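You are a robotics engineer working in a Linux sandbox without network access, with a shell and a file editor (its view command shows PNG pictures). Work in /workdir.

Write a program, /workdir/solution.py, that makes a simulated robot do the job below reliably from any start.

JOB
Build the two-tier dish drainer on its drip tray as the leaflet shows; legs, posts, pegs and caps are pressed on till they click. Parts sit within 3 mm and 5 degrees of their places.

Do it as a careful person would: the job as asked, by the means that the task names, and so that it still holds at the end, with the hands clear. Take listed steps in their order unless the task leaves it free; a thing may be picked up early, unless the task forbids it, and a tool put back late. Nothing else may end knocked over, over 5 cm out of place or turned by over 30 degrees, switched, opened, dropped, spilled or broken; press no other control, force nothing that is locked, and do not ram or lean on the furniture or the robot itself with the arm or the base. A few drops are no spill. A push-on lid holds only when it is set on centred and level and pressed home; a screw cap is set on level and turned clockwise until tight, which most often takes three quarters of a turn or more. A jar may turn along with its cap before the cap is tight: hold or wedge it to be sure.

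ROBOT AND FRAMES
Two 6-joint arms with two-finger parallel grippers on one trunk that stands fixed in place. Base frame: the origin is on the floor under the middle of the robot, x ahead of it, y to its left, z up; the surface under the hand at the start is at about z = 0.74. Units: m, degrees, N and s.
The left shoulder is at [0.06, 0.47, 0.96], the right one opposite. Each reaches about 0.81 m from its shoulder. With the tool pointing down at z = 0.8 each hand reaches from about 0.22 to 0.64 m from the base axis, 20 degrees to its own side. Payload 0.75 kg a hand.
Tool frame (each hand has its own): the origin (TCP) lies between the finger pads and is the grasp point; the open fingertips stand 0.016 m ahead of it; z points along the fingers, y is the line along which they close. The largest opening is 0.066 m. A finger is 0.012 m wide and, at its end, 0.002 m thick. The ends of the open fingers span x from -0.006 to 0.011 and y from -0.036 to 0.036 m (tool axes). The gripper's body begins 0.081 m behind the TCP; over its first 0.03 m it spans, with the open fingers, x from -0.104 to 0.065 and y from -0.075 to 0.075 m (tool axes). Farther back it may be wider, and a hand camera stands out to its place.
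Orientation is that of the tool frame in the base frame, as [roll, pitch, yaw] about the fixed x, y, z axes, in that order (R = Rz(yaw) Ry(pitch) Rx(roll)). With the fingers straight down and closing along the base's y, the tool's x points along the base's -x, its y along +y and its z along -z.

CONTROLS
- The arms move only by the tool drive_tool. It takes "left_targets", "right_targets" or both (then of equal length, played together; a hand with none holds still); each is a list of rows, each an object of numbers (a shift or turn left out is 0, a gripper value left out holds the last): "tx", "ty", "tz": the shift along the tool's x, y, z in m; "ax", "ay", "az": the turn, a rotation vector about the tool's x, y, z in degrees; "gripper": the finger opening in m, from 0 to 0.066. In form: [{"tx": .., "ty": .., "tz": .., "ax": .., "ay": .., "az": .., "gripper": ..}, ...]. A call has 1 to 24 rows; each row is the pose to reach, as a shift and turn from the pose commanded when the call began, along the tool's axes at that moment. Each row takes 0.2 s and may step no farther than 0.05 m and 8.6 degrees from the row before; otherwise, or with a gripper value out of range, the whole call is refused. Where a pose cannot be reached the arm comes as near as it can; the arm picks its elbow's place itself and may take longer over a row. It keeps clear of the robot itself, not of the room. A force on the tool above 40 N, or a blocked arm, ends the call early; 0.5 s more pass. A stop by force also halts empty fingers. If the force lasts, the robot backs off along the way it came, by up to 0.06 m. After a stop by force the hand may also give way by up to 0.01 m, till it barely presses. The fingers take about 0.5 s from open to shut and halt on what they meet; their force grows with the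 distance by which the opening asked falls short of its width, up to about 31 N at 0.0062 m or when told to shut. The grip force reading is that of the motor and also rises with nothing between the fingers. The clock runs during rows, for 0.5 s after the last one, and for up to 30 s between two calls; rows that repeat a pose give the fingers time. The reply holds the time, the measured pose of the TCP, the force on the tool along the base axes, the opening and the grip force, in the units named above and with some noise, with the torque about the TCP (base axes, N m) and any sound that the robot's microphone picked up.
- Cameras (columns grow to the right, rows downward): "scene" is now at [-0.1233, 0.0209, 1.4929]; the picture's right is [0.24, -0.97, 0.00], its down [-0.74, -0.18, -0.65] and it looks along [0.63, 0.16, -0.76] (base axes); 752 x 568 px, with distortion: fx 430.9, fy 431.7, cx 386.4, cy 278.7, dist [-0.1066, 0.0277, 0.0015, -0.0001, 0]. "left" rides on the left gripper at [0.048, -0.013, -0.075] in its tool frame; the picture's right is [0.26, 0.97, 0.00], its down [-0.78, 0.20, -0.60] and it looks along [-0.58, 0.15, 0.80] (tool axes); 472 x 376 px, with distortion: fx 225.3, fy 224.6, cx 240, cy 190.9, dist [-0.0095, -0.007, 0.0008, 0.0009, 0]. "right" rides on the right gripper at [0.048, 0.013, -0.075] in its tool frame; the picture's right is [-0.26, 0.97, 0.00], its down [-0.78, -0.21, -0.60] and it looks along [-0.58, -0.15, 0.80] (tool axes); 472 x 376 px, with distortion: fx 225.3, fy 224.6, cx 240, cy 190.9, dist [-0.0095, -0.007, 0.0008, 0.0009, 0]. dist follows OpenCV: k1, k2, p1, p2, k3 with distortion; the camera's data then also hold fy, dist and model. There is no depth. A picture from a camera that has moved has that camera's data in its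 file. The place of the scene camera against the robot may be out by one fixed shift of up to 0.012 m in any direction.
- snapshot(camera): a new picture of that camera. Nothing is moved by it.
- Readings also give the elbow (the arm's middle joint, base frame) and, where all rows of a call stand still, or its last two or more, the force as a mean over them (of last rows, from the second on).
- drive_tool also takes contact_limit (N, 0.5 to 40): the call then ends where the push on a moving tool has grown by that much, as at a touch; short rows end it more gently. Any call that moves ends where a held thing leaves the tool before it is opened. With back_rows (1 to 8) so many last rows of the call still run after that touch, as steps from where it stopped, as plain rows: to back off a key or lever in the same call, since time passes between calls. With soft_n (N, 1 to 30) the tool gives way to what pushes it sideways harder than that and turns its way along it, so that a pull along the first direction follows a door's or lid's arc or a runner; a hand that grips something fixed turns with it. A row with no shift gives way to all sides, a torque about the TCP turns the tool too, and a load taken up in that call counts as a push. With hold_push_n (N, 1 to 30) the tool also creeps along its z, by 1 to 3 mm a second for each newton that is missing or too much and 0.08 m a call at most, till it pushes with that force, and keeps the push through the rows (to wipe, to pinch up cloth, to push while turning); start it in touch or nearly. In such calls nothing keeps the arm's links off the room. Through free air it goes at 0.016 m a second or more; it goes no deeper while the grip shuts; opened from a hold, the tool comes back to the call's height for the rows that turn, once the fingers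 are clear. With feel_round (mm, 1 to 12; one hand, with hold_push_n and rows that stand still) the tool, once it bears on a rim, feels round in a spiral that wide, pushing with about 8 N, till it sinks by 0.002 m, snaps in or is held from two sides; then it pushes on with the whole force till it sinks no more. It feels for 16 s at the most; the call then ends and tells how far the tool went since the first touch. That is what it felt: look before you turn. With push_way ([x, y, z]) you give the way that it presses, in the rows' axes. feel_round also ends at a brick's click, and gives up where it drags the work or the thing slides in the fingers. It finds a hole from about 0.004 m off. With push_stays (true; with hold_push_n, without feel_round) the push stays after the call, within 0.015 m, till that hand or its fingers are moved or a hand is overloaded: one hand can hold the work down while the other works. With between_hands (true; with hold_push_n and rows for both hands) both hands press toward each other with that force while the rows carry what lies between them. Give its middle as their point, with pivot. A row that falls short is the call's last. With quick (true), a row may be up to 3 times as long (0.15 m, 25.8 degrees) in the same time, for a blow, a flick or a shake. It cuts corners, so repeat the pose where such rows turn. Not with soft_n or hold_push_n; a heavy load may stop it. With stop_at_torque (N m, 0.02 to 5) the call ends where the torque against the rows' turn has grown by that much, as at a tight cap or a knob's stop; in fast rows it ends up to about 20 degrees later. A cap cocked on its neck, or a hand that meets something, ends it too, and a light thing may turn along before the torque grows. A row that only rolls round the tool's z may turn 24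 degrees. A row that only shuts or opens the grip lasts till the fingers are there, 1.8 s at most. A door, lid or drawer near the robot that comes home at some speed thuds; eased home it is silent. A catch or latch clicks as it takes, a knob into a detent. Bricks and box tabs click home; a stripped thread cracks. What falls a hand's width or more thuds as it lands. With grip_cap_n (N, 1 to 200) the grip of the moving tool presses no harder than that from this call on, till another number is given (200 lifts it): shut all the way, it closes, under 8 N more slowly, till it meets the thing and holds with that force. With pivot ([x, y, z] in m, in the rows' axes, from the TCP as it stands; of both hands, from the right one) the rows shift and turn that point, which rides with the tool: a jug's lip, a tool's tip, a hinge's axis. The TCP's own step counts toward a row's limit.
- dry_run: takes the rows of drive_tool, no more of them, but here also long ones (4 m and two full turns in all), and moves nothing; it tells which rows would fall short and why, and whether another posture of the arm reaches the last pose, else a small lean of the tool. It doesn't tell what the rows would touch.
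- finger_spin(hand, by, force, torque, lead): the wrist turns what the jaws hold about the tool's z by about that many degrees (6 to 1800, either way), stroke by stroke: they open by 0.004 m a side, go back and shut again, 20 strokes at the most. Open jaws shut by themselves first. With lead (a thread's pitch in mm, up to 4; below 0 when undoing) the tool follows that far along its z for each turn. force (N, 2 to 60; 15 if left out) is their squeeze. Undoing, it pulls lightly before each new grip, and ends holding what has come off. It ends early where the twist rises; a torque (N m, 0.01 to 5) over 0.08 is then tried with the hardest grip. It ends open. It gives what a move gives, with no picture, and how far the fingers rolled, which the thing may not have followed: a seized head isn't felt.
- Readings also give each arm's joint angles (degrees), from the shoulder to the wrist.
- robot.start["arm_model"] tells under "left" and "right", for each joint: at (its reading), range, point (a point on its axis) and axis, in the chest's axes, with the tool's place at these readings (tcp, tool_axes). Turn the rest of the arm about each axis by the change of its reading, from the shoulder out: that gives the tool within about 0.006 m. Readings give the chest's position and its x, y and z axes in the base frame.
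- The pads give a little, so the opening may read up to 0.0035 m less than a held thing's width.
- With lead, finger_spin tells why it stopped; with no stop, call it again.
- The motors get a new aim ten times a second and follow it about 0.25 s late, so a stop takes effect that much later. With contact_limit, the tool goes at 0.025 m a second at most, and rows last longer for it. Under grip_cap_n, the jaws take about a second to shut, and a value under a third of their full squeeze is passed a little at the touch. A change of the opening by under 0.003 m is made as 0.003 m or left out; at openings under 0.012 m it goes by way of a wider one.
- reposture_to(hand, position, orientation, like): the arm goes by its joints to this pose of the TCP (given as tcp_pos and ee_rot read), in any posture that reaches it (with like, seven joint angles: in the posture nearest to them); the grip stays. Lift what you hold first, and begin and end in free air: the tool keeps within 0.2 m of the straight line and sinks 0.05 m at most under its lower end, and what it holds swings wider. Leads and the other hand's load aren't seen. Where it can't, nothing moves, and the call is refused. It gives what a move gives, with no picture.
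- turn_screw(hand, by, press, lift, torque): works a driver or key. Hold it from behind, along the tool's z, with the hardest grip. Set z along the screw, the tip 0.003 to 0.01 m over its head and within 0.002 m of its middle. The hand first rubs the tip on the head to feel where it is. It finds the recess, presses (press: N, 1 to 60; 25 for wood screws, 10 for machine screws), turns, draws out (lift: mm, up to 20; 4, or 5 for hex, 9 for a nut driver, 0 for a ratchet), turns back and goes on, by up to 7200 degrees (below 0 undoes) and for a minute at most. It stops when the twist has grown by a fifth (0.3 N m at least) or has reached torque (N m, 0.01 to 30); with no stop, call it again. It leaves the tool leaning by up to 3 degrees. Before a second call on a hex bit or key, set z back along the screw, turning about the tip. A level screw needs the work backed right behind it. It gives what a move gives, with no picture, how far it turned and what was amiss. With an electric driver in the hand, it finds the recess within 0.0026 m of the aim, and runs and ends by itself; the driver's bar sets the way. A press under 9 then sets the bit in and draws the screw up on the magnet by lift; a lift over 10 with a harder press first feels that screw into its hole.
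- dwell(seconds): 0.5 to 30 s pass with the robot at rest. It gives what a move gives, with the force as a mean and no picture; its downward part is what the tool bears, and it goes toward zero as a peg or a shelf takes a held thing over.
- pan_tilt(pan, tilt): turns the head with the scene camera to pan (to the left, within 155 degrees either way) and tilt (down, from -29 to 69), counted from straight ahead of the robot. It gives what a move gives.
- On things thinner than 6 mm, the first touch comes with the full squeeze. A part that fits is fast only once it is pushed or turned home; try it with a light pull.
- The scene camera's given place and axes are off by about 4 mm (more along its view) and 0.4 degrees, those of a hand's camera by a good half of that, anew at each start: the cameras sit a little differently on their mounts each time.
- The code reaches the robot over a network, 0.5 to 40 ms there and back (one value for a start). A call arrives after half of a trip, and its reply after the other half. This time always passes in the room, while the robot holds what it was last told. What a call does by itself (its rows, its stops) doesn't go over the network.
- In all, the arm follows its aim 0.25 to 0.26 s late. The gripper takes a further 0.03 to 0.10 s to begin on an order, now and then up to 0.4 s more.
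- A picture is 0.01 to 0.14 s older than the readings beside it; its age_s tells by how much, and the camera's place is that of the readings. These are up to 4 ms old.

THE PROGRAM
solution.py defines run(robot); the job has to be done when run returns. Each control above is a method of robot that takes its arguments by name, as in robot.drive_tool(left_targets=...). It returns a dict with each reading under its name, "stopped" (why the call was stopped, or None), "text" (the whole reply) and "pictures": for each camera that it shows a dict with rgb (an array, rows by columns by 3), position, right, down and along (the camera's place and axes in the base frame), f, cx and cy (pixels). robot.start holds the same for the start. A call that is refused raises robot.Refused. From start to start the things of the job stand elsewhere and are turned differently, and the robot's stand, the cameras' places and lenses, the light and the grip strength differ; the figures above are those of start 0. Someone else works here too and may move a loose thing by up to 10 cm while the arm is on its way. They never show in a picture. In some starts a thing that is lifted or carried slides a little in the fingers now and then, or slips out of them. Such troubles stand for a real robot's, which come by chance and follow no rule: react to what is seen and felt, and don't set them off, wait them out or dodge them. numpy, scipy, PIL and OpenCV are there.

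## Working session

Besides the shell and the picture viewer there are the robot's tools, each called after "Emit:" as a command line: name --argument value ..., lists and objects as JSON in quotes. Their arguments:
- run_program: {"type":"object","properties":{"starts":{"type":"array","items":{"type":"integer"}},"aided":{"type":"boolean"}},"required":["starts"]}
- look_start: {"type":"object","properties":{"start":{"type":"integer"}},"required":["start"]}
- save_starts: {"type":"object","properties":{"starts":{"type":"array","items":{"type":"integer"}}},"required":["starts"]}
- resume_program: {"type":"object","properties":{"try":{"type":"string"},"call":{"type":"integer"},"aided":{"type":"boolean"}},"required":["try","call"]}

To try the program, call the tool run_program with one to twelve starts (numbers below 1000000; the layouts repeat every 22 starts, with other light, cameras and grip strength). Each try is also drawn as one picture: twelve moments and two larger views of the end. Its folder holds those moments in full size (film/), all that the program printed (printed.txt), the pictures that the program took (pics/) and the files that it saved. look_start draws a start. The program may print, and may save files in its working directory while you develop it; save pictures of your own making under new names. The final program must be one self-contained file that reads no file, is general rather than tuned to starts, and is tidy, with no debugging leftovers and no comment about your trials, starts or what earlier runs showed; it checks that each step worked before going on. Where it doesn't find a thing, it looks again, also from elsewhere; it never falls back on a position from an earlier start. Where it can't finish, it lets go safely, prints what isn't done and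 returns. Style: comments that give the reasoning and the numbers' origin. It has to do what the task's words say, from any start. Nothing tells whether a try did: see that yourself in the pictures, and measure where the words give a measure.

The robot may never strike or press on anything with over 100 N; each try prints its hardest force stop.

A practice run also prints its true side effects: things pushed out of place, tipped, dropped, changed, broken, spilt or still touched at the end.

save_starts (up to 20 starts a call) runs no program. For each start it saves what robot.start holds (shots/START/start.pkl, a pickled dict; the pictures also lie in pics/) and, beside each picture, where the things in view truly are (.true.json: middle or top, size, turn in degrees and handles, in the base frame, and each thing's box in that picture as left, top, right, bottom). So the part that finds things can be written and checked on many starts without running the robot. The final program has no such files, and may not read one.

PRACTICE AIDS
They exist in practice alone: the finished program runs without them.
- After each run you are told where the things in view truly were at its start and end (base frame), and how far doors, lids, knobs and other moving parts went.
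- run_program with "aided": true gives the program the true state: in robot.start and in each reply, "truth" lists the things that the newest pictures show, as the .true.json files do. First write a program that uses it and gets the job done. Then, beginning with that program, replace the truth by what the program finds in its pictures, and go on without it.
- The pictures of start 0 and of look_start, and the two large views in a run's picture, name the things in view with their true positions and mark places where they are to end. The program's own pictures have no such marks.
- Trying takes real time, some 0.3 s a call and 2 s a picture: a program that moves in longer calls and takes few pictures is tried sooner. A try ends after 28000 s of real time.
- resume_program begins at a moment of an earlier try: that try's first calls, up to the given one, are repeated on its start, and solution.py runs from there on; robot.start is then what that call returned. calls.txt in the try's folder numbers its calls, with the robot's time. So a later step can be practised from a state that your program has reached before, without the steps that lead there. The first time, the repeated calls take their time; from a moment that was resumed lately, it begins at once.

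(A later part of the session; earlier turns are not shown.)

View /workdir/runs/039_start518/film.png

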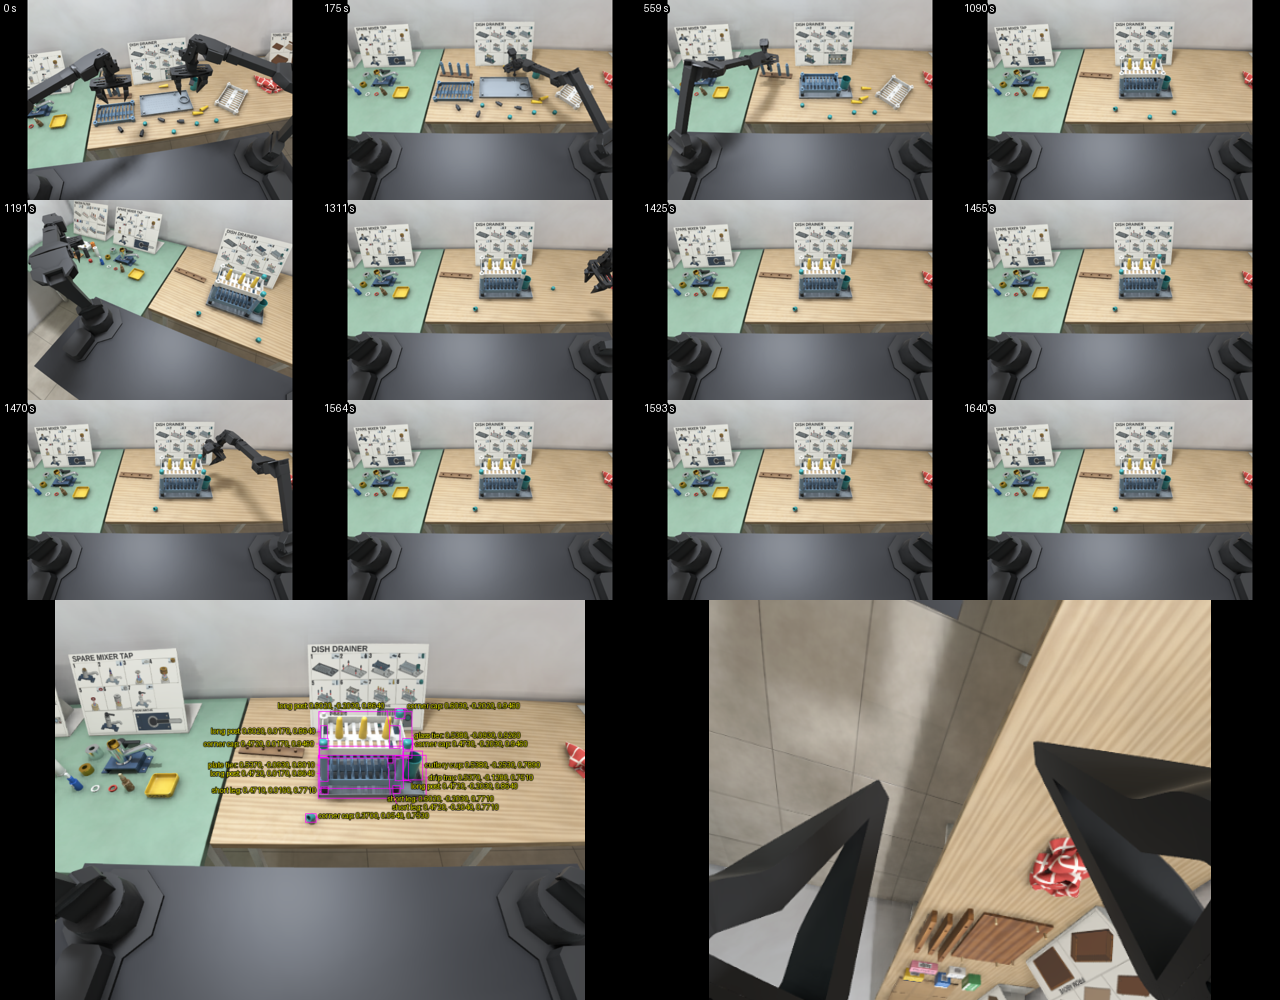

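```bash
cd /workdir && ls runs/039_start518/pics/*.png | sed 's/.*\///' | awk -F_ '$1>600' | tr '\n' ' '; wc -l src/*; grep -n "cap" src/*.py | grep -v grip_cap | head -60
```

```text
602_right.png 606_right.png 608_right.png 610_right.png 615_right.png 616_scene.png 618_right.png 623_right.png 626_right.png 628_right.png 632_right.png 637_right.png 638_scene.png 642_left.png 649_left.png 655_scene.png 656_scene.png 659_left.png 663_scene.png 664_scene.png 667_left.png 670_scene.png 672_scene.png 674_scene.png 676_scene.png 678_left.png 680_right.png 682_right.png 684_right.png 687_left.png 690_right.png 691_scene.png 693_right.png 701_right.png 703_right.png 705_right.png 710_right.png 715_right.png 716_scene.png 719_left.png 722_scene.png 724_scene.png 726_scene.png 728_scene.png 730_left.png 732_right.png 735_right.png 738_right.png 741_left.png 744_right.png 745_scene.png 747_right.png 754_right.png 757_right.png 761_scene.png 763_scene.png 765_scene.png 766_right.png 769_right.png 776_scene.png 778_left.png 780_right.png 782_right.png 784_right.png 788_left.png 792_right.png 793_scene.png 795_right.png 802_right.png 805_right.png 807_right.png 812_right.png 817_right.png 818_scene.png 821_scene.png 823_scene.png 825_scene.png 827_scene.png 829_left.png 831_right.png 833_right.png 838_left.png 840_left.png 843_right.png 845_right.png 848_left.png 850_left.png 854_right.png 857_scene.png 858_scene.png 861_left.png 865_scene.png 866_scene.png 869_left.png 872_scene.png 874_scene.png 876_scene.png 878_scene.png 880_left.png 882_right.png 885_right.png 886_scene.png 889_scene.png 891_scene.png 893_scene.png 895_scene.png 897_left.png 899_right.png 902_right.png 904_right.png 908_left.png 912_right.png 916_left.png 919_right.png 922_left.png 926_right.png 931_scene.png 932_scene.png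 934_left.png 937_scene.png 938_scene.png 941_left.png 945_scene.png 947_scene.png 949_scene.png 951_scene.png 953_left.png 955_right.png 957_right.png 960_right.png 964_left.png 966_left.png     15 src/0_header.py
   112 src/a_geometry.py
   200 src/b_shapes.py
   201 src/c_vision.py
   290 src/d_arm.py
    65 src/e_calibration.py
   137 src/f_world.py
   127 src/g_grasps.py
   306 src/h_search.py
   141 src/i_plans.py
   250 src/j_eyes.py
   277 src/k_hands.py
   183 src/l_job.py
  2304 total
src/0_header.py:3:The order is: four legs, plate tier, cutlery cup, four posts, glass tier, three pegs, four caps.
src/b_shapes.py:199:    "cap": turned([(6.1, 3), (6.1, 0), (12.05, 0), (12.05, 13), (11.3, 17), (7.8, 19.6), (4, 20.7), (0, 21)]),
src/g_grasps.py:82:    ("peg", [30], 20.2, [(7, 22.5), (56, 16.5)]), ("cap", [10.5], 24.1, []), ("cup", [72, 45], 54.4, [(12, 49)]))}
src/h_search.py:4:STANDING = ("post", "cap", "cup")   # how the parts come; legs and pegs come lying
src/h_search.py:41:    paint = {"peg": ramp(blue, -0.15, -0.42) * ramp(red, 0.35, 0.2), "cap": teal, "post": bluish * (1 - teal),
src/h_search.py:46:    paint["cup"], paint["plate tier"] = paint["cap"], paint["post"]
src/h_search.py:189:            # An upright cap scores 0.3 and more over its reverse; on its head it rocks, and both score alike.
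src/h_search.py:215:            fits = ramp(table, 0.25, 0.6) if support is None and kind in ("leg", "cap", "peg") else 1
src/i_plans.py:15:    "cap": seats(RACK, UPPER_Z + TIER_RISE + 0.8),
src/i_plans.py:17:PRESSED = ("leg", "post", "peg", "cap")
src/i_plans.py:39:        # A standing post falls over easily, a lying cap or cup rolls, and near the table's edge it may roll off.
src/i_plans.py:40:        shaky = kind == "post" if R[2, 2] > 0.9 else kind in ("cap", "cup")
src/j_eyes.py:155:        for kind in ("plate tier", "glass tier", "cup", "post", "peg", "cap", "leg"):
src/j_eyes.py:222:        flipped = thing.kind in self.troubled and thing.kind in ("cap", "cup")
```

```bash
cd /workdir && python - <<'E'
import cv2, numpy as np
d='runs/039_start518/pics/'
ims=[cv2.imread(d+n+'.png') for n in ['678_left','730_left','778_left','829_left','880_left','953_left']]
ims=[cv2.resize(i,(472,376)) for i in ims]
cv2.imwrite('/tmp/a.png',np.vstack([np.hstack(ims[:3]),np.hstack(ims[3:])]))
E
cat src/h_search.py
```

```text
# ---------------------------------------------------------------- finding things by colour

BOARD = 8 * MM   # the posts come standing on a board this thick
STANDING = ("post", "cap", "cup")   # how the parts come; legs and pegs come lying
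FLOORS = {"tray": TRAY_FLOOR * MM, "plate tier": 20 * MM, "glass tier": 5 * MM}   # where a fallen part lies
DIP = {"peg": 4.5, "cup": -2.4}   # degrees by which a tapered part's axis sinks when it lies


def ramp(x, zero, one):
    return np.clip((x - zero) / (one - zero), 0, 1)


def wood_colour(view, rgb):
    """The wooden table's colour in a picture: the warmest large area where the table has to be.

    In a warm light the wall, and even the tray, come near to it.
    """
    v, u = np.indices(view.free.shape)[:, ::4, ::4].reshape(2, -1)
    depth, (r, g, b) = view.on_level(np.c_[u, v], TABLE)[:, 0], rgb[v, u].T
    warm = (depth > EDGE) & (depth < 0.8) & (r > g) & (r < 1.4 * g) & (b < 0.9 * g) & (b > 0.55 * g) & (g > 70)
    if warm.mean() < 0.02:
        return np.float32([198, 171, 136])   # its mean over cameras and lights
    return np.median(rgb[v, u][warm & (b / g < np.percentile((b / g)[warm], 20) + 0.07)], 0)


def colours(view):
    """How much each pixel looks like each kind of thing (0 to 1).

    Colours count as logarithms of ratios to the wooden table's, which takes out the camera's
    cast and the light's strength. Against it, red and blue are at (-0.12, 0.21) in greys, at
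    (-0.26, 0.29) in the blue parts and at (-0.4, 0.12) in the green table; a paler camera shrinks all alike.
    """
    rgb = cv2.GaussianBlur(view.rgb.astype(np.float32), (0, 0), 0.5) + 12
    ratio = np.log(rgb / wood_colour(view, rgb))
    red, light, blue = ratio[..., 0] - ratio[..., 1], ratio[..., 1], ratio[..., 2] - ratio[..., 1]
    red = np.where(rgb[..., 0] > 256, np.maximum(red, 0), red)   # overexposed, it is more than it shows
    teal = ramp(red + blue, -0.2, -0.5) * ramp(red, -0.1, -0.3)
    bluish = ramp(red + 0.72 * blue, 0.01, -0.035) * ramp(blue + 0.4 * red, 0.05, 0.12)
    grey = ramp(blue, 0.06, 0.15) * ramp(red, -0.32, -0.22) * ramp(red, 0.15, 0.0)
    warm = ramp(np.abs(blue), 0.13, 0.08) * ramp(red, -0.12, -0.07) * ramp(red, 0.4, 0.3)
    paint = {"peg": ramp(blue, -0.15, -0.42) * ramp(red, 0.35, 0.2), "cap": teal, "post": bluish * (1 - teal),
             "leg": ramp(light, -0.15, -0.6) * np.maximum(grey, ramp(light, -0.8, -1.1)) * (1 - teal) * (1 - 0.6 * bluish),
             "tray": grey, "glass tier": grey * ramp(light, -0.5, -0.1),
             "wood": warm * ramp(light, -1.3, -1.0),
             "green": ramp(np.abs(red + 0.4), 0.2, 0.15) * ramp(blue, 0.22, 0.17) * ramp(light, -0.8, -0.6)}
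    paint["cup"], paint["plate tier"] = paint["cap"], paint["post"]
    for kind in ("plate tier", "glass tier"):   # the table shows between the slats
        paint[kind] = cv2.morphologyEx(paint[kind], cv2.MORPH_CLOSE, np.ones((7, 7), np.uint8))
    return paint


def is_round(kind):
    return not len(SHAPES[kind].boxes)


def on_table(point):
    return EDGE - 0.02 < point[0] < 0.93 and abs(point[1]) < 0.8


def at_rest(kind, R, floor=TABLE):
    """The pose with this orientation that stands on the floor, with its middle over the origin."""
    shape = SHAPES[kind]
    middle = R @ (shape.low + shape.high) / 2
    return pose((-middle[0], -middle[1], floor - (shape.corners @ R[2]).min()), R)


def attitudes(kind, step=15):
    """The ways in which a part can rest, the usual one first; each with its yaws, `step` degrees apart."""
    if not is_round(kind):
        return [turn("z", np.arange(0, 180, step))]
    standing, lying = np.eye(3)[None], turn("z", np.arange(0, 360, step)) @ turn("y", 90 + DIP.get(kind, 0))
    return [standing, lying] if kind in STANDING else [lying, standing]


def reversed_of(thing):
    """The same outline, end for end."""
    R = turn("x" if is_round(thing.kind) and abs(thing.pose[2, 2]) > 0.5 else "z", 180) @ thing.pose[:3, :3]
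    return Thing(thing.kind, pose(thing.middle - R @ (thing.shape.low + thing.shape.high) / 2, R))


def lodgings(thing, eye, world):
    """Where on its line of sight a thing that is turned so comes to rest: on the table, or on other things."""
    toward, lowest = eye - thing.middle, TABLE - apply(thing.pose, thing.shape.corners)[:, 2].min()
    T = shifted(thing.pose, np.outer(lowest + np.arange(0, 0.22, 0.004), toward / toward[2]))
    free = world.distance(apply(T, SKINS[thing.kind]).reshape(-1, 3), 0.005).reshape(len(T), -1).min(1) > -3 * MM
    return [Thing(thing.kind, P) for P in T[free & ~np.r_[False, free[:-1]]]]


def about(thing_pose, point, shift, degrees):
    """Covariance, in a thing's own axes, of deviations (mm) along the outer axes about an outer point."""
    return spread_of(np.multiply(shift, MM), degrees, inv(thing_pose) @ pose(point))


def blockers(view, things):
    return [(t.shape, inv(view.pose) @ t.pose) for t in things
            if angle(t.middle - view.pose[:3, 3], view.pose[:3, 2]) < 75 or not is_round(t.kind)]


def silhouette(view, thing, margin=0):
    """(window of the picture, share of each pixel in it that the thing covers); drawn three times as fine."""
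    T = inv(view.pose) @ thing.pose
    pieces = [view.project(apply(T, piece)) for piece in
              (thing.shape.pieces if is_round(thing.kind) else [thing.shape.corners])]
    size = view.free.shape[::-1]
    low = np.clip(np.vstack(pieces).min(0) - margin - 1, 0, np.subtract(size, 1)).astype(int)
    high = np.clip(np.vstack(pieces).max(0) + margin + 2, low + 1, size).astype(int)
    fine = np.zeros(3 * (high - low)[::-1], np.uint8)
    for piece in pieces:
        cv2.fillConvexPoly(fine, cv2.convexHull(np.clip(3 * (piece - low) + 1, -9000, 9000).round().astype(np.int32)), 255)
    cover = cv2.resize(fine, tuple(high - low), interpolation=cv2.INTER_AREA).astype(np.float32) / 255
    return np.s_[low[1]:high[1], low[0]:high[0]], cover


def covered(view, things, margin):
    """The pixels that these things may cover."""
    mask = np.zeros(view.free.shape, np.uint8)
    for thing in things:
        if apply(inv(view.pose), thing.middle)[2] > 0.02:
            window, cover = silhouette(view, thing)
            mask[window] |= cover > 0.3
    return cv2.dilate(mask, np.ones((2 * margin + 1,) * 2, np.uint8)) > 0


def stencil(view, thing):
    """Weights that give the mean inside a thing's outline less the mean on a band round it."""
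    band = max(2, int(view.focal[0] * 6 * MM / length(thing.middle - view.pose[:3, 3])))
    window, inside = silhouette(view, thing, band + 1)
    ring = cv2.dilate(inside, np.ones((2 * band + 1,) * 2, np.uint8)) - inside
    return window, inside / max(inside.sum(), 1), ring / max(ring.sum(), 1)


class Search:
    """Looks for parts in one picture: by colour and outline first, then by their edges."""

    def __init__(self, view):
        self.view, self.paint = view, colours(view)

    def likeness(self, thing, hidden):
        """(share in sight, its colour inside less that round it, share of table round it)."""
        window, inside, ring = stencil(self.view, thing)
        seen, paint = ~hidden[window] & (self.view.free[window] > 0), self.paint[thing.kind][window]
        table = np.maximum(self.paint["wood"][window], 0.6 * self.paint["green"][window])
        inside, ring = inside * seen, ring * seen
        mean = lambda values, weights: (values * weights).sum() / (weights.sum() + 1e-3)
        return inside.sum(), mean(paint, inside) - mean(paint, ring), mean(table, ring)

    def patches(self, kind, hidden, floor, allowed):
        """For each patch of this kind's colour and each attitude: (attitude, thing that fits it best)."""
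        view, shape = self.view, SHAPES[kind]
        paint = self.paint[kind] * ~hidden * view.free
        scale = view.focal[0] / max(1.3 * (view.pose[2, 3] - floor), 0.1)   # pixels per metre, roughly
        width, reach = scale * 2 * shape.high[1], int(scale * 0.4 * (shape.high - shape.low).max()) + 3
        blurred = cv2.GaussianBlur(paint, (0, 0), width / 3)
        v, u = np.nonzero((blurred > 0.15) & (blurred == cv2.dilate(blurred, np.ones((int(width) | 1,) * 2, np.uint8))))
        # What is hidden speaks neither for nor much against a part.
        padded = cv2.copyMakeBorder(np.where(hidden | (view.free == 0), np.float32(0.3), paint), *[reach] * 4,
                                    cv2.BORDER_CONSTANT, value=0.3)

        def put(R, pixel):
            T = at_rest(kind, R, floor + BOARD * (kind == "post" and R[2, 2] > 0.9 and floor == TABLE))
            return Thing(kind, shifted(T, view.on_level(pixel, Thing(kind, T).middle[2])[0] * (1, 1, 0)))

        def matched(R, pixel):
            (rows, columns), inside, ring = stencil(view, put(R, pixel))
            scores = cv2.matchTemplate(padded[rows.start:rows.stop + 2 * reach, columns.start:columns.stop + 2 * reach],
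                                       inside - ring, cv2.TM_CCORR)
            # The outline has to keep the patch's own pixel inside, or it would jump to a neighbour.
            u, v = pixel - (columns.start, rows.start)
            keeps = np.pad(inside, reach)[v:v + 2 * reach + 1, u:u + 2 * reach + 1][::-1, ::-1] > 0
            _, score, _, where = cv2.minMaxLoc(scores, keeps.astype(np.uint8))
            return score, put(R, pixel + where - reach)

        peaks = [p for p in np.c_[u, v][np.argsort(-blurred[v, u])] if allowed(put(np.eye(3), p).middle)]
        return [(i, max((matched(R, peak) for R in yaws), key=lambda m: m[0])[1])
                for peak in peaks[:40] for i, yaws in enumerate(attitudes(kind))]

    def fitted(self, thing, others, shifts, turns):
        """(share of its edges found, thing) for one that may be off by so much (mm, degrees; base axes)."""
        fit = self.view.fit([(thing.shape, np.eye(4))], inv(self.view.pose) @ thing.pose,
                            about(thing.pose, thing.middle, shifts, turns), blockers(self.view, others))
        return fit.share, Thing(thing.kind, self.view.pose @ fit.pose)

    def refit(self, thing, others, shifts, turns, flipped=False):
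        """The same, for one that may also lie end for end; standing, only if it may have `flipped`."""
        hidden, fitted = covered(self.view, others, 1), []
        lying = is_round(thing.kind) and thing.pose[2, 2] < 0.5
        for way in [thing] + [reversed_of(thing)] * bool(lying or thing.kind == "tray" or flipped):
            share, seen = self.fitted(way, others, shifts, turns)
            # An upright cap scores 0.3 and more over its reverse; on its head it rocks, and both score alike.
            lead = way.lead + 0.15 * (way.pose[2, 2] < -0.5)
            fitted.append((share + 2 * self.likeness(seen, hidden)[1] + lead, share, seen))
        score, share, seen = max(fitted, key=lambda f: f[0])
        seen.lead = score - min(f[0] for f in fitted)
        return share, seen

    def misses(self, thing, others):
        """Whether the thing's place is in sight and does not show it."""
        seen, colour, _ = self.likeness(thing, covered(self.view, others, 1))
        return seen > 0.6 and colour < 0.2

    def candidates(self, kind, count, known, doubted, support):
        """[(score, thing)] for parts of this kind that rest on the table (support None), the tray or a tier."""
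        floor = TABLE if support is None else support.pose[2, 3] + FLOORS[support.kind]
        above = [t for t in known if support is None or (t is not support and t.middle[2] > floor)]
        hidden = covered(self.view, above, 1)

        def allowed(point):
            if support is None:
                return on_table(point)
            return (np.abs(apply(inv(support.pose), point)) < support.shape.high)[:2].all()

        def merit(thing, attitude):
            seen, colour, table = self.likeness(thing, hidden)
            # Posts and tiers may stand before anything; small things before a leaflet are its drawings.
            fits = ramp(table, 0.25, 0.6) if support is None and kind in ("leg", "cap", "peg") else 1
            doubts = sum(t.kind == kind and length(t.middle - thing.middle) < 0.012 for t in doubted)
            # From one side a standing part looks much like one that lies pointing away: the usual way wins.
            return colour * fits * ramp(seen, 0, 0.4) - 0.2 * attitude - 0.25 * doubts

        rated = [(merit(thing, i), i, thing) for i, thing in self.patches(kind, hidden, floor, allowed)]
        tried, fitted = [], []
        for score, attitude, thing in sorted(rated, key=lambda r: -r[0]):
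            if score > 0.1 and len(tried) < 2 * count + 2 and all(length(thing.middle - t) > 0.008 for t in tried):
                tried.append(thing.middle)
                share, thing = self.refit(thing, above, (3, 3, 0.8) if is_round(kind) else (9, 9, 0.8), (0.5, 0.5, 6))
                # The studs and shadows of a support lend edges, and nothing lies inside another thing.
                sunk = World(known).distance(apply(thing.pose, SKINS[kind])).min() < -4 * MM
                fitted.append((merit(thing, attitude) + share - 0.1 * (support is not None) - 0.2 * sunk, thing))
        return fitted

    def find(self, kind, count, known, doubted=(), supports=()):
        """Up to `count` parts of this kind besides the known things, on the table or on these supports."""
        fitted = [c for support in (None, *supports) for c in self.candidates(kind, count, known, doubted, support)]
        found = []
        for score, thing in sorted(fitted, key=lambda f: -f[0]):
            # True parts score 1 to 1.6, other things up to 0.8.
            if score > 0.87 and len(found) < count and self.likeness(thing, covered(self.view, found, 0))[0] > 0.6:
                found.append(Thing(kind, thing.pose))
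        return found

    def find_lodged(self, kind, known, seat):
        """A list with the tier of this kind that has fallen, and may lie aslant on anything, or an empty one."""
        eye, world, hidden = self.view.pose[:3, 3], World(known), self.view.free == 0
        slopes = pose(R=[turn("z", way) @ turn("y", tilt) @ turn("z", -way)
                         for tilt, step in ((0, 360), (14, 90), (33, 45)) for way in range(0, 360, step)])

        def best_of(things, shift, degrees):
            fits = [self.fitted(t, known, (shift,) * 3, (degrees,) * 3) for t in things]
            return sorted(fits, key=lambda f: -f[0])

        patches = sorted(((self.likeness(t, hidden)[1], t) for _, t in self.patches(kind, hidden, TABLE, on_table)),
                         key=lambda p: -p[0])
        starts = [[way for T in thing.pose @ slopes for way in lodgings(Thing(kind, T), eye, world)]
                  for colour, thing in patches[:2] if colour > 0.15]
        # Over the drainer its colour tells little; there it may hang from about its seat by an edge or a corner.
        sags = apply(slopes, SLEEVES)[..., 2].max(1) - 10 * MM
        starts += [[Thing(kind, T) for T in shifted(seat @ pose(R=turn("z", yaw)) @ slopes, -np.outer(sags, UP))]
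                   for yaw in (0, 18, -18)]
        found = [(0.98, [])]   # right fits score 1.05 to 1.5
        for ways in filter(None, starts):
            fits = best_of(ways, 12, 6)
            for _ in range(2):   # a fit that is off by a slat or two gets there from where it ended
                fits = sorted(fits[:2] + best_of([t for _, t in fits[:3]], 16, 5), key=lambda f: -f[0])
            # Its slope shows well, its distance poorly: that follows from what it rests on, if that is known.
            resting = [(share + 0.04, t) for share, t in best_of(lodgings(fits[0][1], eye, world), 4, 2)]
            found += [(share + self.likeness(t, hidden)[1], [t]) for share, t in fits[:1] + resting
                      if share > 0.52 and self.view.shows(apply(inv(self.view.pose) @ t.pose, SKINS[kind])).mean() > 0.7]
        return max(found, key=lambda f: f[0])[1]


class Clutter:
    """All else on the table (leaflets, towel, other kits), from one picture of the scene camera.

    The picture has no depth. Wherever it does not show the table, a column is taken to stand,
    as high as the picture allows; 0.34 m at most, which is over the leaflets' tops.
    """
    CELL, LOW, SIZE = 0.008, np.array([0.2, -0.9, TABLE]), (90, 226, 50)

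    def __init__(self, search, things):
        view, paint = search.view, search.paint
        explained = covered(view, things, 2) | (view.free == 0)
        odd = (np.maximum(paint["wood"], paint["green"]) < 0.4) & ~explained
        # Blurred rims and the seam between the tables drop out; a leaflet's drawings are filled in.
        odd = ndimage.binary_closing(ndimage.binary_opening(odd, np.ones((5, 5))), np.ones((13, 13)))
        cells = self.LOW + self.CELL * np.moveaxis(np.indices(self.SIZE), 0, -1)
        u, v = np.moveaxis(view.project(apply(inv(view.pose), cells.reshape(-1, 3))), -1, 0)

        def at(picture):
            return ndimage.map_coordinates(np.uint8(picture), [v, u], order=0).reshape(self.SIZE) > 0

        heights = np.cumprod(at(odd | explained), 2).sum(2) * self.CELL * at(odd)[..., 0] * (cells[..., 0, 0] > EDGE + 0.02)
        # A leaflet goes on behind a cup that hides its foot.
        heights = np.minimum(ndimage.grey_closing(heights, (1, 11)), 0.34)
        for post in things:
            if post.kind == "post":   # their board is the table's colour; it is 0.045 m wide, the posts 0.058 m apart
                heights = np.maximum(heights, BOARD * (length((cells[:, :, 0] - post.middle)[..., :2]) < 0.036))
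        solid = cells[..., 2] - TABLE < 1.01 * heights[..., None]
        self.gaps = np.minimum(ndimage.distance_transform_edt(~solid) * self.CELL, FAR)
        self.bare = at((paint["wood"] > 0.4) | explained)[..., 0] & (cells[..., 0, 0] > EDGE)

    def distance(self, points):
        cells = np.maximum((points - self.LOW) / self.CELL, (-9, -9, 0)).T
        return ndimage.map_coordinates(self.gaps, cells, order=1, cval=FAR) - 1 * MM

    def over_wood(self, points):
        return ndimage.map_coordinates(np.uint8(self.bare), ((points - self.LOW) / self.CELL).T[:2], order=0) > 0
```

View /tmp/a.png

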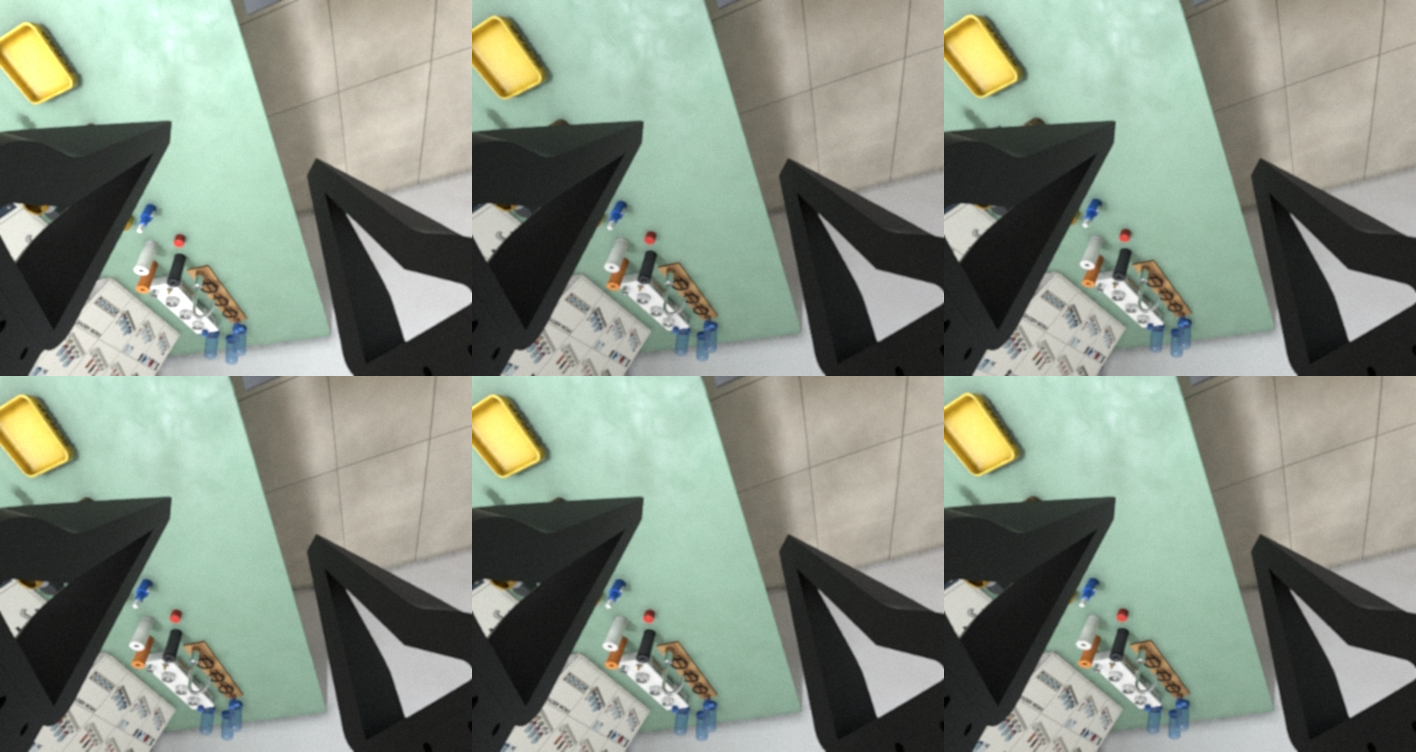

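```bash
cd /workdir && cat src/j_eyes.py src/l_job.py
```

```text
# ---------------------------------------------------------------- looking and moving

SURPRISE = 45   # chi-square in six dimensions beyond which a fit does not agree with the calibration


class Eyes:
    """Keeps the calibration and the things' places up to date, and moves the arms among them."""

    def __init__(self, robot):
        self.robot, self.pan = robot, None
        self.arms = [Arm(robot, "left"), Arm(robot, "right")]
        self.clutter = None
        self.troubled = set()   # the kinds of which a part may have fallen
        self.forget()

    def forget(self):
        self.calibration = Calibration(self.arms)
        self.loose = []
        self.doubted = []   # what a closer look did not bear out
        self.built = []     # these count from the tray

    @property
    def drainer(self):
        return [Thing(part.kind, self.calibration.tray @ part.pose) for part in self.built]

    @property
    def world(self):
        return World(self.loose + self.drainer, self.clutter)

    def missing(self, kind):
        held = [arm.load for arm in self.arms if arm.load is not None]
        return len(STEPS[kind]) - sum(t.kind == kind for t in self.loose + self.built + held)

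    def travel(self, arm, goal, opening=None):
        """Takes the arm to these joints, with the other one out of the way."""
        for other in self.arms:
            if other is not arm:
                self.park(other)
        self.drive(arm, goal, opening)

    def drive(self, arm, goal, opening=None):
        """The less room there is, the slower; a load is carried gently."""
        width = arm.opening if opening is None else max(opening, arm.opening)
        for (spare, pace), strays in itertools.product(((0.022, 1.0), (0.010, 0.5), (0.003, 0.25)), (0, 200)):
            way = route(arm, self.world, arm.q, goal, width, spare, strays)
            if way is not None:
                # The arm runs 0.25 s late and would cut corners, so it halts at each.
                return arm.follow(np.repeat(way, 2, 0)[:-1], opening, min(pace, 1 if arm.load is None else 0.4))
        raise Trouble(f"there is no way for the {arm.name} arm")

    def park(self, arm):
        """Out to the arm's own side, clear of the other arm and of the scene camera's view; a load stays over the table."""
        spots, outward = grid((0.4, 0.34), (0.5, 0.4, 0.3), (1.05, 1.14)), 5
        if arm.load is None:
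            spots, outward = grid([0.2], [0.66], [1.05]), 55
        q = arm.joints(pose(spots * (1, arm.side, 1), turn("z", outward * arm.side) @ DOWN))
        goal = q[np.argmax(np.minimum(self.world.slack(arm, q, arm.opening, arm.load, coarse=True), 0.022))]
        if np.abs(arm.q - goal).max() > 8:
            self.drive(arm, goal)

    def viewpoints(self, arm, targets, random):
        """Safe postures from which the hand camera sees one of these points each, from 0.19 to 0.36 m."""
        count, outward = len(targets), heading(targets - arm.origin)
        R = (turn("z", outward + random.uniform(-75, 75, count)) @ turn("y", random.uniform(-55, 5, count))
             @ DOWN @ turn("z", random.uniform(-140, 140, count)))
        # The camera aims with the part of its picture that lies beside the fingers.
        sight = arm.eye[:3, 3] + random.uniform(0.19, 0.36, (count, 1)) * unit((-0.35, 0.1 * arm.side, 1))
        q = arm.joints(pose(targets - (R @ sight[..., None])[..., 0], R))
        q = q[arm.room(q) > 8]
        return q[(self.world.slack(arm, q, WIDE, coarse=True) > 0.02) & (arm.tool_at(q)[:, 2, 3] > TABLE + 0.1)][:120]

    # ---- the drainer

    def fit_drainer(self, view, camera, play, in_the_way, tries=8):
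        """Fits what is built so far to a picture; a fit that agrees with the calibration refines it."""
        expected, _, spread = self.calibration.expect(camera, play)
        fit = view.fit([(part.shape, part.pose) for part in self.built], expected, 2.25 * spread,
                       blockers(view, in_the_way), tries)
        # Right fits find 0.6 to 0.8 of the edges, wrong ones about 0.2.
        if fit.share > 0.58 and fit.count > 150 and self.calibration.surprise(camera, play, fit) > SURPRISE:
            self.calibration.loosen_tray(3 * MM, 1.5)   # it has been pushed a little
        least = 0.52 if len(self.built) == 1 else 0.45   # the bare tray has few edges to tell it by
        fit.good = fit.share > least and fit.count > 60 and self.calibration.surprise(camera, play, fit) < SURPRISE
        if fit.good:
            self.calibration.surprise(camera, play, fit, update=True)
            view.pose = camera()
        return fit

    def see_drainer(self, arm, view):
        """The fit of the drainer in this hand's picture."""
        held = [] if arm.load is None else [Thing(arm.load.kind, arm.tool @ arm.load.pose)]
        return self.fit_drainer(view, lambda: arm.camera, self.calibration.play(arm.tool), self.loose + held,
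                                40 if arm.views < 2 else 8)

    def calibrate(self, arm):
        """Looks at the tray from those postures that tell most about the arm's errors."""
        cal, random = self.calibration, np.random.default_rng(arm.looks)
        q = self.viewpoints(arm, apply(cal.tray, random.uniform(-1, 1, (1500, 3)) * (0.08, 0.03, 0)), random)
        slopes = [cal.slope(lambda: inv(arm.tool_at(r + arm.errors[:6]) @ arm.eye) @ cal.tray)[1] for r in q]
        plays = [cal.play(T) for T in arm.tool_at(q)]
        failed, left = 0, list(range(len(q)))
        while arm.views < VIEWS:
            if failed == 3 or not left:
                self.forget()   # the tray has been moved, or an earlier fit was wrong
                raise Trouble(f"the {arm.name} camera does not find the tray")
            gains = np.array([np.linalg.slogdet(np.eye(6) + np.linalg.solve(plays[i], slopes[i] @ cal.spread @ slopes[i].T))[1]
                              for i in left])
            # Until one picture has been fitted the hand may be centimetres off, so it stays high.
            merit = gains - np.abs(q[left] - arm.q).max(1) / 200 if arm.views else arm.tool_at(q[left])[:, 2, 3]
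            self.travel(arm, q[left.pop(np.argmax(merit))], WIDE)
            good = self.see_drainer(arm, arm.look()).good
            arm.views, failed = arm.views + good, failed + (not good)

    # ---- the table

    def scene(self, pan):
        """A picture of the scene camera, with the arms masked; the drainer is found in it anew."""
        if pan != self.pan:
            self.robot.pan_tilt(pan=pan, tilt=52)   # at this tilt it sees both edges of the table
            self.pan = pan
        view = View(self.robot.snapshot(camera="scene")["pictures"]["scene"])
        given, cal = view.pose, self.calibration
        view.pose = cal.scene_camera(given)
        for arm in self.arms:
            for hull in arm.hulls():
                view.cover(apply(inv(view.pose), hull))

        def fitted():
            return self.fit_drainer(view, lambda: cal.scene_camera(given), spread_of(0.7 * MM, 0.15), self.loose)

        fit = fitted() if self.built else None
        if fit is None or not fit.good and fit.count > 200:
            tray = self.find_tray(view)
            if tray is not None:
                self.built = self.built or [Thing("tray", np.eye(4))]
                cal.place[:] = *tray[:2, 3], heading(tray[:3, 0])
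                cal.loosen_tray(0.01, 2)
                fitted()
        return view

    def find_tray(self, view):
        """The tray's pose: bare by its colour, built upon by a wide search round where it stood."""
        if len(self.built) < 6:
            found = Search(view).find("tray", 1, [])
            return found[0].pose if found else None
        fit = view.fit([(part.shape, part.pose) for part in self.built], inv(view.pose) @ self.calibration.tray,
                       spread_of((0.04, 0.04, 0.001), (0.2, 0.2, 8)), tries=30)
        return view.pose @ fit.pose if fit.share > 0.5 else None

    def take_stock(self, search):
        """Strikes out the loose things that a picture shows to be gone, and looks for all that are missing."""
        self.loose = [t for t in self.loose if not search.misses(t, self.world.without(t).things)]
        things = self.drainer
        # The large and gaudy things come first, so that no dark corner of theirs passes for a leg.
        for kind in ("plate tier", "glass tier", "cup", "post", "peg", "cap", "leg"):
            if self.missing(kind) and kind in self.troubled and not is_round(kind):
                self.loose += search.find_lodged(kind, self.loose + things, self.calibration.tray @ STEPS[kind][0])
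            elif self.missing(kind):
                supports = [t for t in things if t.kind in FLOORS and is_round(kind)]   # a part may have fallen on them
                self.loose += search.find(kind, self.missing(kind), self.loose + things, self.doubted, supports)

    def survey(self):
        """Looks the table over with the arms out of the way, turning the head if something is missing."""
        for arm in self.arms:
            self.park(arm)
        searches = []
        for pan in (0, 25, -25):
            search = Search(self.scene(pan))
            if self.built:
                searches.append(search)
                self.take_stock(search)
                if not any(map(self.missing, STEPS)):
                    break
        if not searches:
            raise Trouble("the tray is not to be seen")
        if len(self.built) == 1:   # later the drainer hides too much
            self.clutter = Clutter(searches[0], self.loose + self.drainer)

    def search_closely(self, looks):
        """Looks for what is missing with the hand cameras, first where the scene camera cannot see."""
        if not any(map(self.missing, STEPS)):
            return
        spots = grid(np.arange(EDGE, 0.8, 0.02), np.arange(-0.7, 0.71, 0.02), [TABLE + 0.01])
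        spots = spots[self.world.distance(spots) > 5 * MM]
        tops = [apply(t.pose, grid((-0.1, 0, 0.1), (-0.05, 0.05), [0.03])) for t in self.drainer if t.kind in FLOORS]
        spots = np.vstack([spots] + tops)

        def in_sight(view, camera):
            seen = view.shows(apply(inv(camera), spots))
            for t in self.world.things:
                seen[seen] = ~t.shape.hides(apply(inv(t.pose), camera[:3, 3]), apply(inv(t.pose), spots[seen]), 3 * MM)
            return seen

        view, choices = self.scene(0), []
        worth = np.where(in_sight(view, view.pose), 1.0, 30.0)
        worth[-sum(map(len, tops)):] = 30.0
        for arm in self.arms:
            random = np.random.default_rng(arm.looks)
            arm.grip(WIDE)
            view = arm.look()
            for q in self.viewpoints(arm, random.choice(spots, 1500, p=worth / worth.sum()), random):
                camera = arm.tool_at(q) @ arm.eye
                choices.append((arm, q, in_sight(view, camera) & (length(spots - camera[:3, 3]) < 0.42)))
        for _ in range(looks):
            if not any(map(self.missing, STEPS)):
                break
            arm, q, seen = max(choices, key=lambda choice: worth @ choice[2])
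            worth[seen] /= 10
            self.travel(arm, q)
            self.take_stock(Search(arm.look()))

    # ---- close looks

    def see_loose(self, arm, thing):
        """Finds a loose thing near where it is thought to be."""
        search = Search(arm.look())
        # A post may stand on its board or beside it, and a fallen part lies on ribs or slats.
        exact = thing.kind != "post" and apply(thing.pose, thing.shape.corners)[:, 2].min() < TABLE + 3 * MM
        shifts, turns = (5, 5, 0.8 if exact else 4), (0.5, 0.5, 8)
        if thing.kind in self.troubled and not is_round(thing.kind):
            shifts, turns = (6, 6, 6), (2, 2, 4)
        flipped = thing.kind in self.troubled and thing.kind in ("cap", "cup")
        share, seen = search.refit(thing, self.world.without(thing).things, shifts, turns, flipped)
        # Right fits find 0.6 to 0.95 of the edges; a tier that is off by a slat finds half of them.
        if share < (0.48 if is_round(thing.kind) else 0.58) or search.misses(seen, []):
            self.loose.remove(thing)
            self.doubted.append(thing)
            raise Trouble(f"the {thing.kind} is not where it was")
        thing.pose, thing.lead = seen.pose, seen.lead

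    def see_load(self, arm, view):
        """Finds the held part, and tells whether it did. Between flat pads it can slide and swivel."""
        load, in_the_way = arm.load, blockers(view, self.drainer)

        def fitted(swivel, slide):
            T = pose(PAD, turn("y", swivel)) @ pose(-PAD) @ load.pose
            spread = about(T, PAD, (slide, 0.7, slide), (1.2, slide + 1, 1.2))
            return view.fit([(load.shape, np.eye(4))], inv(arm.eye) @ T, spread, in_the_way)

        def merit(other):   # seen from its end, a part fits nearly as well 10 mm farther off
            slid = length(apply(arm.eye @ other.pose @ inv(load.pose), PAD) - PAD)
            return other.share * ramp(other.count, 20, 60) - 0.01 * slid / MM + 0.08 * (other is fit)

        fit = fitted(0, 2)
        if fit.share < 0.65:
            swivels = range(-120, 121, 15) if is_round(load.kind) else (-15, 0, 15)
            fit = max([fit] + [fitted(swivel, 5) for swivel in swivels], key=merit)
        if fit.share > 0.35:
            load.pose = arm.eye @ fit.pose
        return fit.share > 0.35
# ---------------------------------------------------------------- the job

MOVES, TROUBLES = 12, 30   # so many moves without a part being fitted, or troubles in all, end the work


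class Job(Hands):
    """Goes through the leaflet's steps, and decides what is moved where."""

    def __init__(self, robot):
        super().__init__(robot)
        self.prepared = set()   # the steps for which all that they would shut in has been fetched
        self.idle = 0           # moves since a part was last fitted

    def open_seats(self, kind):
        return [seat for seat in STEPS[kind] if not any(part.pose is seat for part in self.built)]

    def world_at(self, kind, filled=False):
        """The world as it will be when the step with this kind of part begins, or with its seats `filled`."""
        order = list(STEPS)
        earlier = order[:order.index(kind)]
        coming = [Thing(k, self.calibration.tray @ seat) for k in earlier + [kind] * filled for seat in self.open_seats(k)]
        return World([t for t in self.loose if t.kind not in earlier] + self.drainer + coming, self.clutter)

    def move(self, thing, moves, seat=None):
        """Makes the first of these moves; if it fails, grasps like that one cost more from then on."""
        arm, k, place = moves[0]
        try:
            self.take(arm, thing, k)
            if place is None:
                self.fit_on(arm, seat)
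                self.idle = 0
            else:
                self.put_down(arm, place)
        except Trouble:
            arm.mishaps[thing.kind] += 0.8 * GRASPS[thing.kind].like(k)
            self.troubled.add(thing.kind)
            raise
        return True

    def turn_toward(self, transfer):
        """Turns a lying thing that no hand can take as it lies."""
        twist = transfer.twist()
        if twist is not None:
            self.twist(transfer.thing, *twist)
            self.survey()
        return twist is not None

    def fetch_early(self, kind):
        """Frees a part that is out of reach, or a later one that the drainer would shut in; false if none."""
        for thing in self.loose:
            future, least = self.world_at(thing.kind), GRASPS[thing.kind].costs.min()
            later = Transfer(self.arms, future, thing).first.min()
            if later - least < AWKWARD:
                continue
            transfer = Transfer(self.arms, self.world, thing)
            moves = transfer.aside(future) if thing.kind != kind and transfer.first.min() < later - 0.5 else None
            if moves:
                return self.move(thing, moves)
            if not np.isfinite(transfer.first.min()) and (
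                    self.turn_toward(transfer) or thing.kind != kind and later == np.inf and self.make_room(thing)):
                return True
        self.prepared.add(kind)
        return False

    def fit_next(self, kind):
        """Takes a part of this kind to a seat, or one move on the way there; false if there is no way."""
        world, tray = self.world, self.calibration.tray
        # The far seats come first: the hands would have to reach them over the near parts.
        seats = sorted(self.open_seats(kind), key=lambda seat: -(tray @ seat)[0, 3])
        transfers = [Transfer(self.arms, world, thing) for thing in self.loose if thing.kind == kind]
        lasts = [holds(self.arms, world, kind, tray @ seat, kind in PRESSED) for seat in seats]
        costs = np.array([[min((t.first + last).min(), t.first.min() + last.min() + 2 * REGRASP, 1e3)
                           for t in transfers] for last in lasts]).reshape(len(seats), -1)
        for j, t in enumerate(transfers):   # so do the parts that the others would shut in
            later = Transfer(self.arms, self.world_at(kind, filled=True), t.thing).first.min()
            costs[:, j] += np.arange(len(seats)) * (min(later, 20) - min(t.first.min(), 20))
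        pairs = list(zip(*linear_sum_assignment(costs)))
        for i, j in pairs + [pair for pair in np.ndindex(costs.shape) if pair not in pairs]:
            moves = transfers[j].way(lasts[i])
            if moves:
                return self.move(transfers[j].thing, moves, seats[i])
        return False

    def make_room(self, thing, seat=None):
        """Moves aside one of the loose things that keep the hands from this one, or from its seat; false if none do."""
        def allows(world):
            if seat is not None:
                return np.isfinite(holds(self.arms, world, thing.kind, self.calibration.tray @ seat, thing.kind in PRESSED).min())
            transfer = Transfer(self.arms, world, thing)
            return np.isfinite(transfer.first.min()) or transfer.twist() is not None

        world, in_the_way = World(self.drainer, self.clutter), []
        if allows(self.world) or not allows(world):
            return False
        for other in self.loose:
            if allows(world.plus([other])):
                world = world.plus([other])
            else:
                in_the_way.append(other)
        for other in in_the_way:
            moves = Transfer(self.arms, self.world, other).aside(self.world, lambda t: allows(world.plus([t])))
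            if moves:
                return self.move(other, moves)
        return False

    def advance(self, kind):
        """Makes one move toward the step with this kind of part."""
        self.idle += 1
        known = len(self.loose)
        self.take_stock(Search(self.scene(0)))
        if len(self.loose) < known or not any(t.kind == kind for t in self.loose):
            self.survey()
            self.search_closely(8)
        blocked = [(t, seat) for t in self.loose if t.kind == kind for seat in [None] + self.open_seats(kind)]
        if not (kind not in self.prepared and self.fetch_early(kind) or self.fit_next(kind)
                or self.fetch_early(kind) or any(self.make_room(*pair) for pair in blocked)):
            self.loose, self.doubted = [t for t in self.loose if t.kind != kind], []   # they are to be found anew
            self.idle += 3
            raise Trouble(f"no {kind} can be brought to its seat")

    def draw_back(self, arm):
        """Lets go of what the fingers have closed on but not lifted, and rises clear of the work."""
        if arm.aim is None:
            arm.reset_aim()
        if arm.load is None and arm.reply[arm.name + "_finger_force"] > 8:
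            arm.grip(min(arm.opening + 2 * CLEAR, WIDE))
        if arm.tool[2, 3] < TABLE + 0.27:   # the finished drainer is 0.24 m high
            arm.slide(arm.raised(arm.tool, HOVER))
        if arm.unsure:
            arm.reset_aim()

    def recover(self):
        """From wherever the arms are: hands empty and out of the way, and everything found."""
        for arm in self.arms:
            self.draw_back(arm)
        self.survey()
        for arm in self.arms:
            if arm.load is not None:
                self.put_away(arm)
        if min(arm.views for arm in self.arms) < VIEWS:
            for arm in self.arms:
                self.calibrate(arm)
            self.loose = []   # with the scene camera calibrated too, everything is found better
            self.survey()
        self.search_closely(4)

    def undone(self):
        return {kind: len(self.open_seats(kind)) for kind in STEPS if self.open_seats(kind)}

    def build(self):
        self.recover()
        while self.undone() and self.idle < MOVES:
            self.advance(next(iter(self.undone())))

    def leave(self, arm):
        """Takes a hand out of the way, empty."""
        self.draw_back(arm)
        if arm.load is not None:
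            self.put_away(arm)
        self.park(arm)

    def work(self):
        persist(self.build, TROUBLES)
        for arm in sorted(self.arms, key=lambda arm: arm.load is not None):
            persist(lambda: self.leave(arm), 3)


def persist(action, tries):
    """Begins an action anew after each trouble. A fit or plan that fails in its numbers is one too."""
    for _ in range(tries):
        try:
            return action()
        except Exception as trouble:
            print(f"Looking the work over: {trouble}")


def run(robot):
    job = Job(robot)
    job.work()
    if job.undone():
        print("Not done: " + ", ".join(f"{count} x {kind}" for kind, count in job.undone().items()))
    else:
        print("The drainer is built: every part was seen on its seat, and all that are pressed on clicked.")
```

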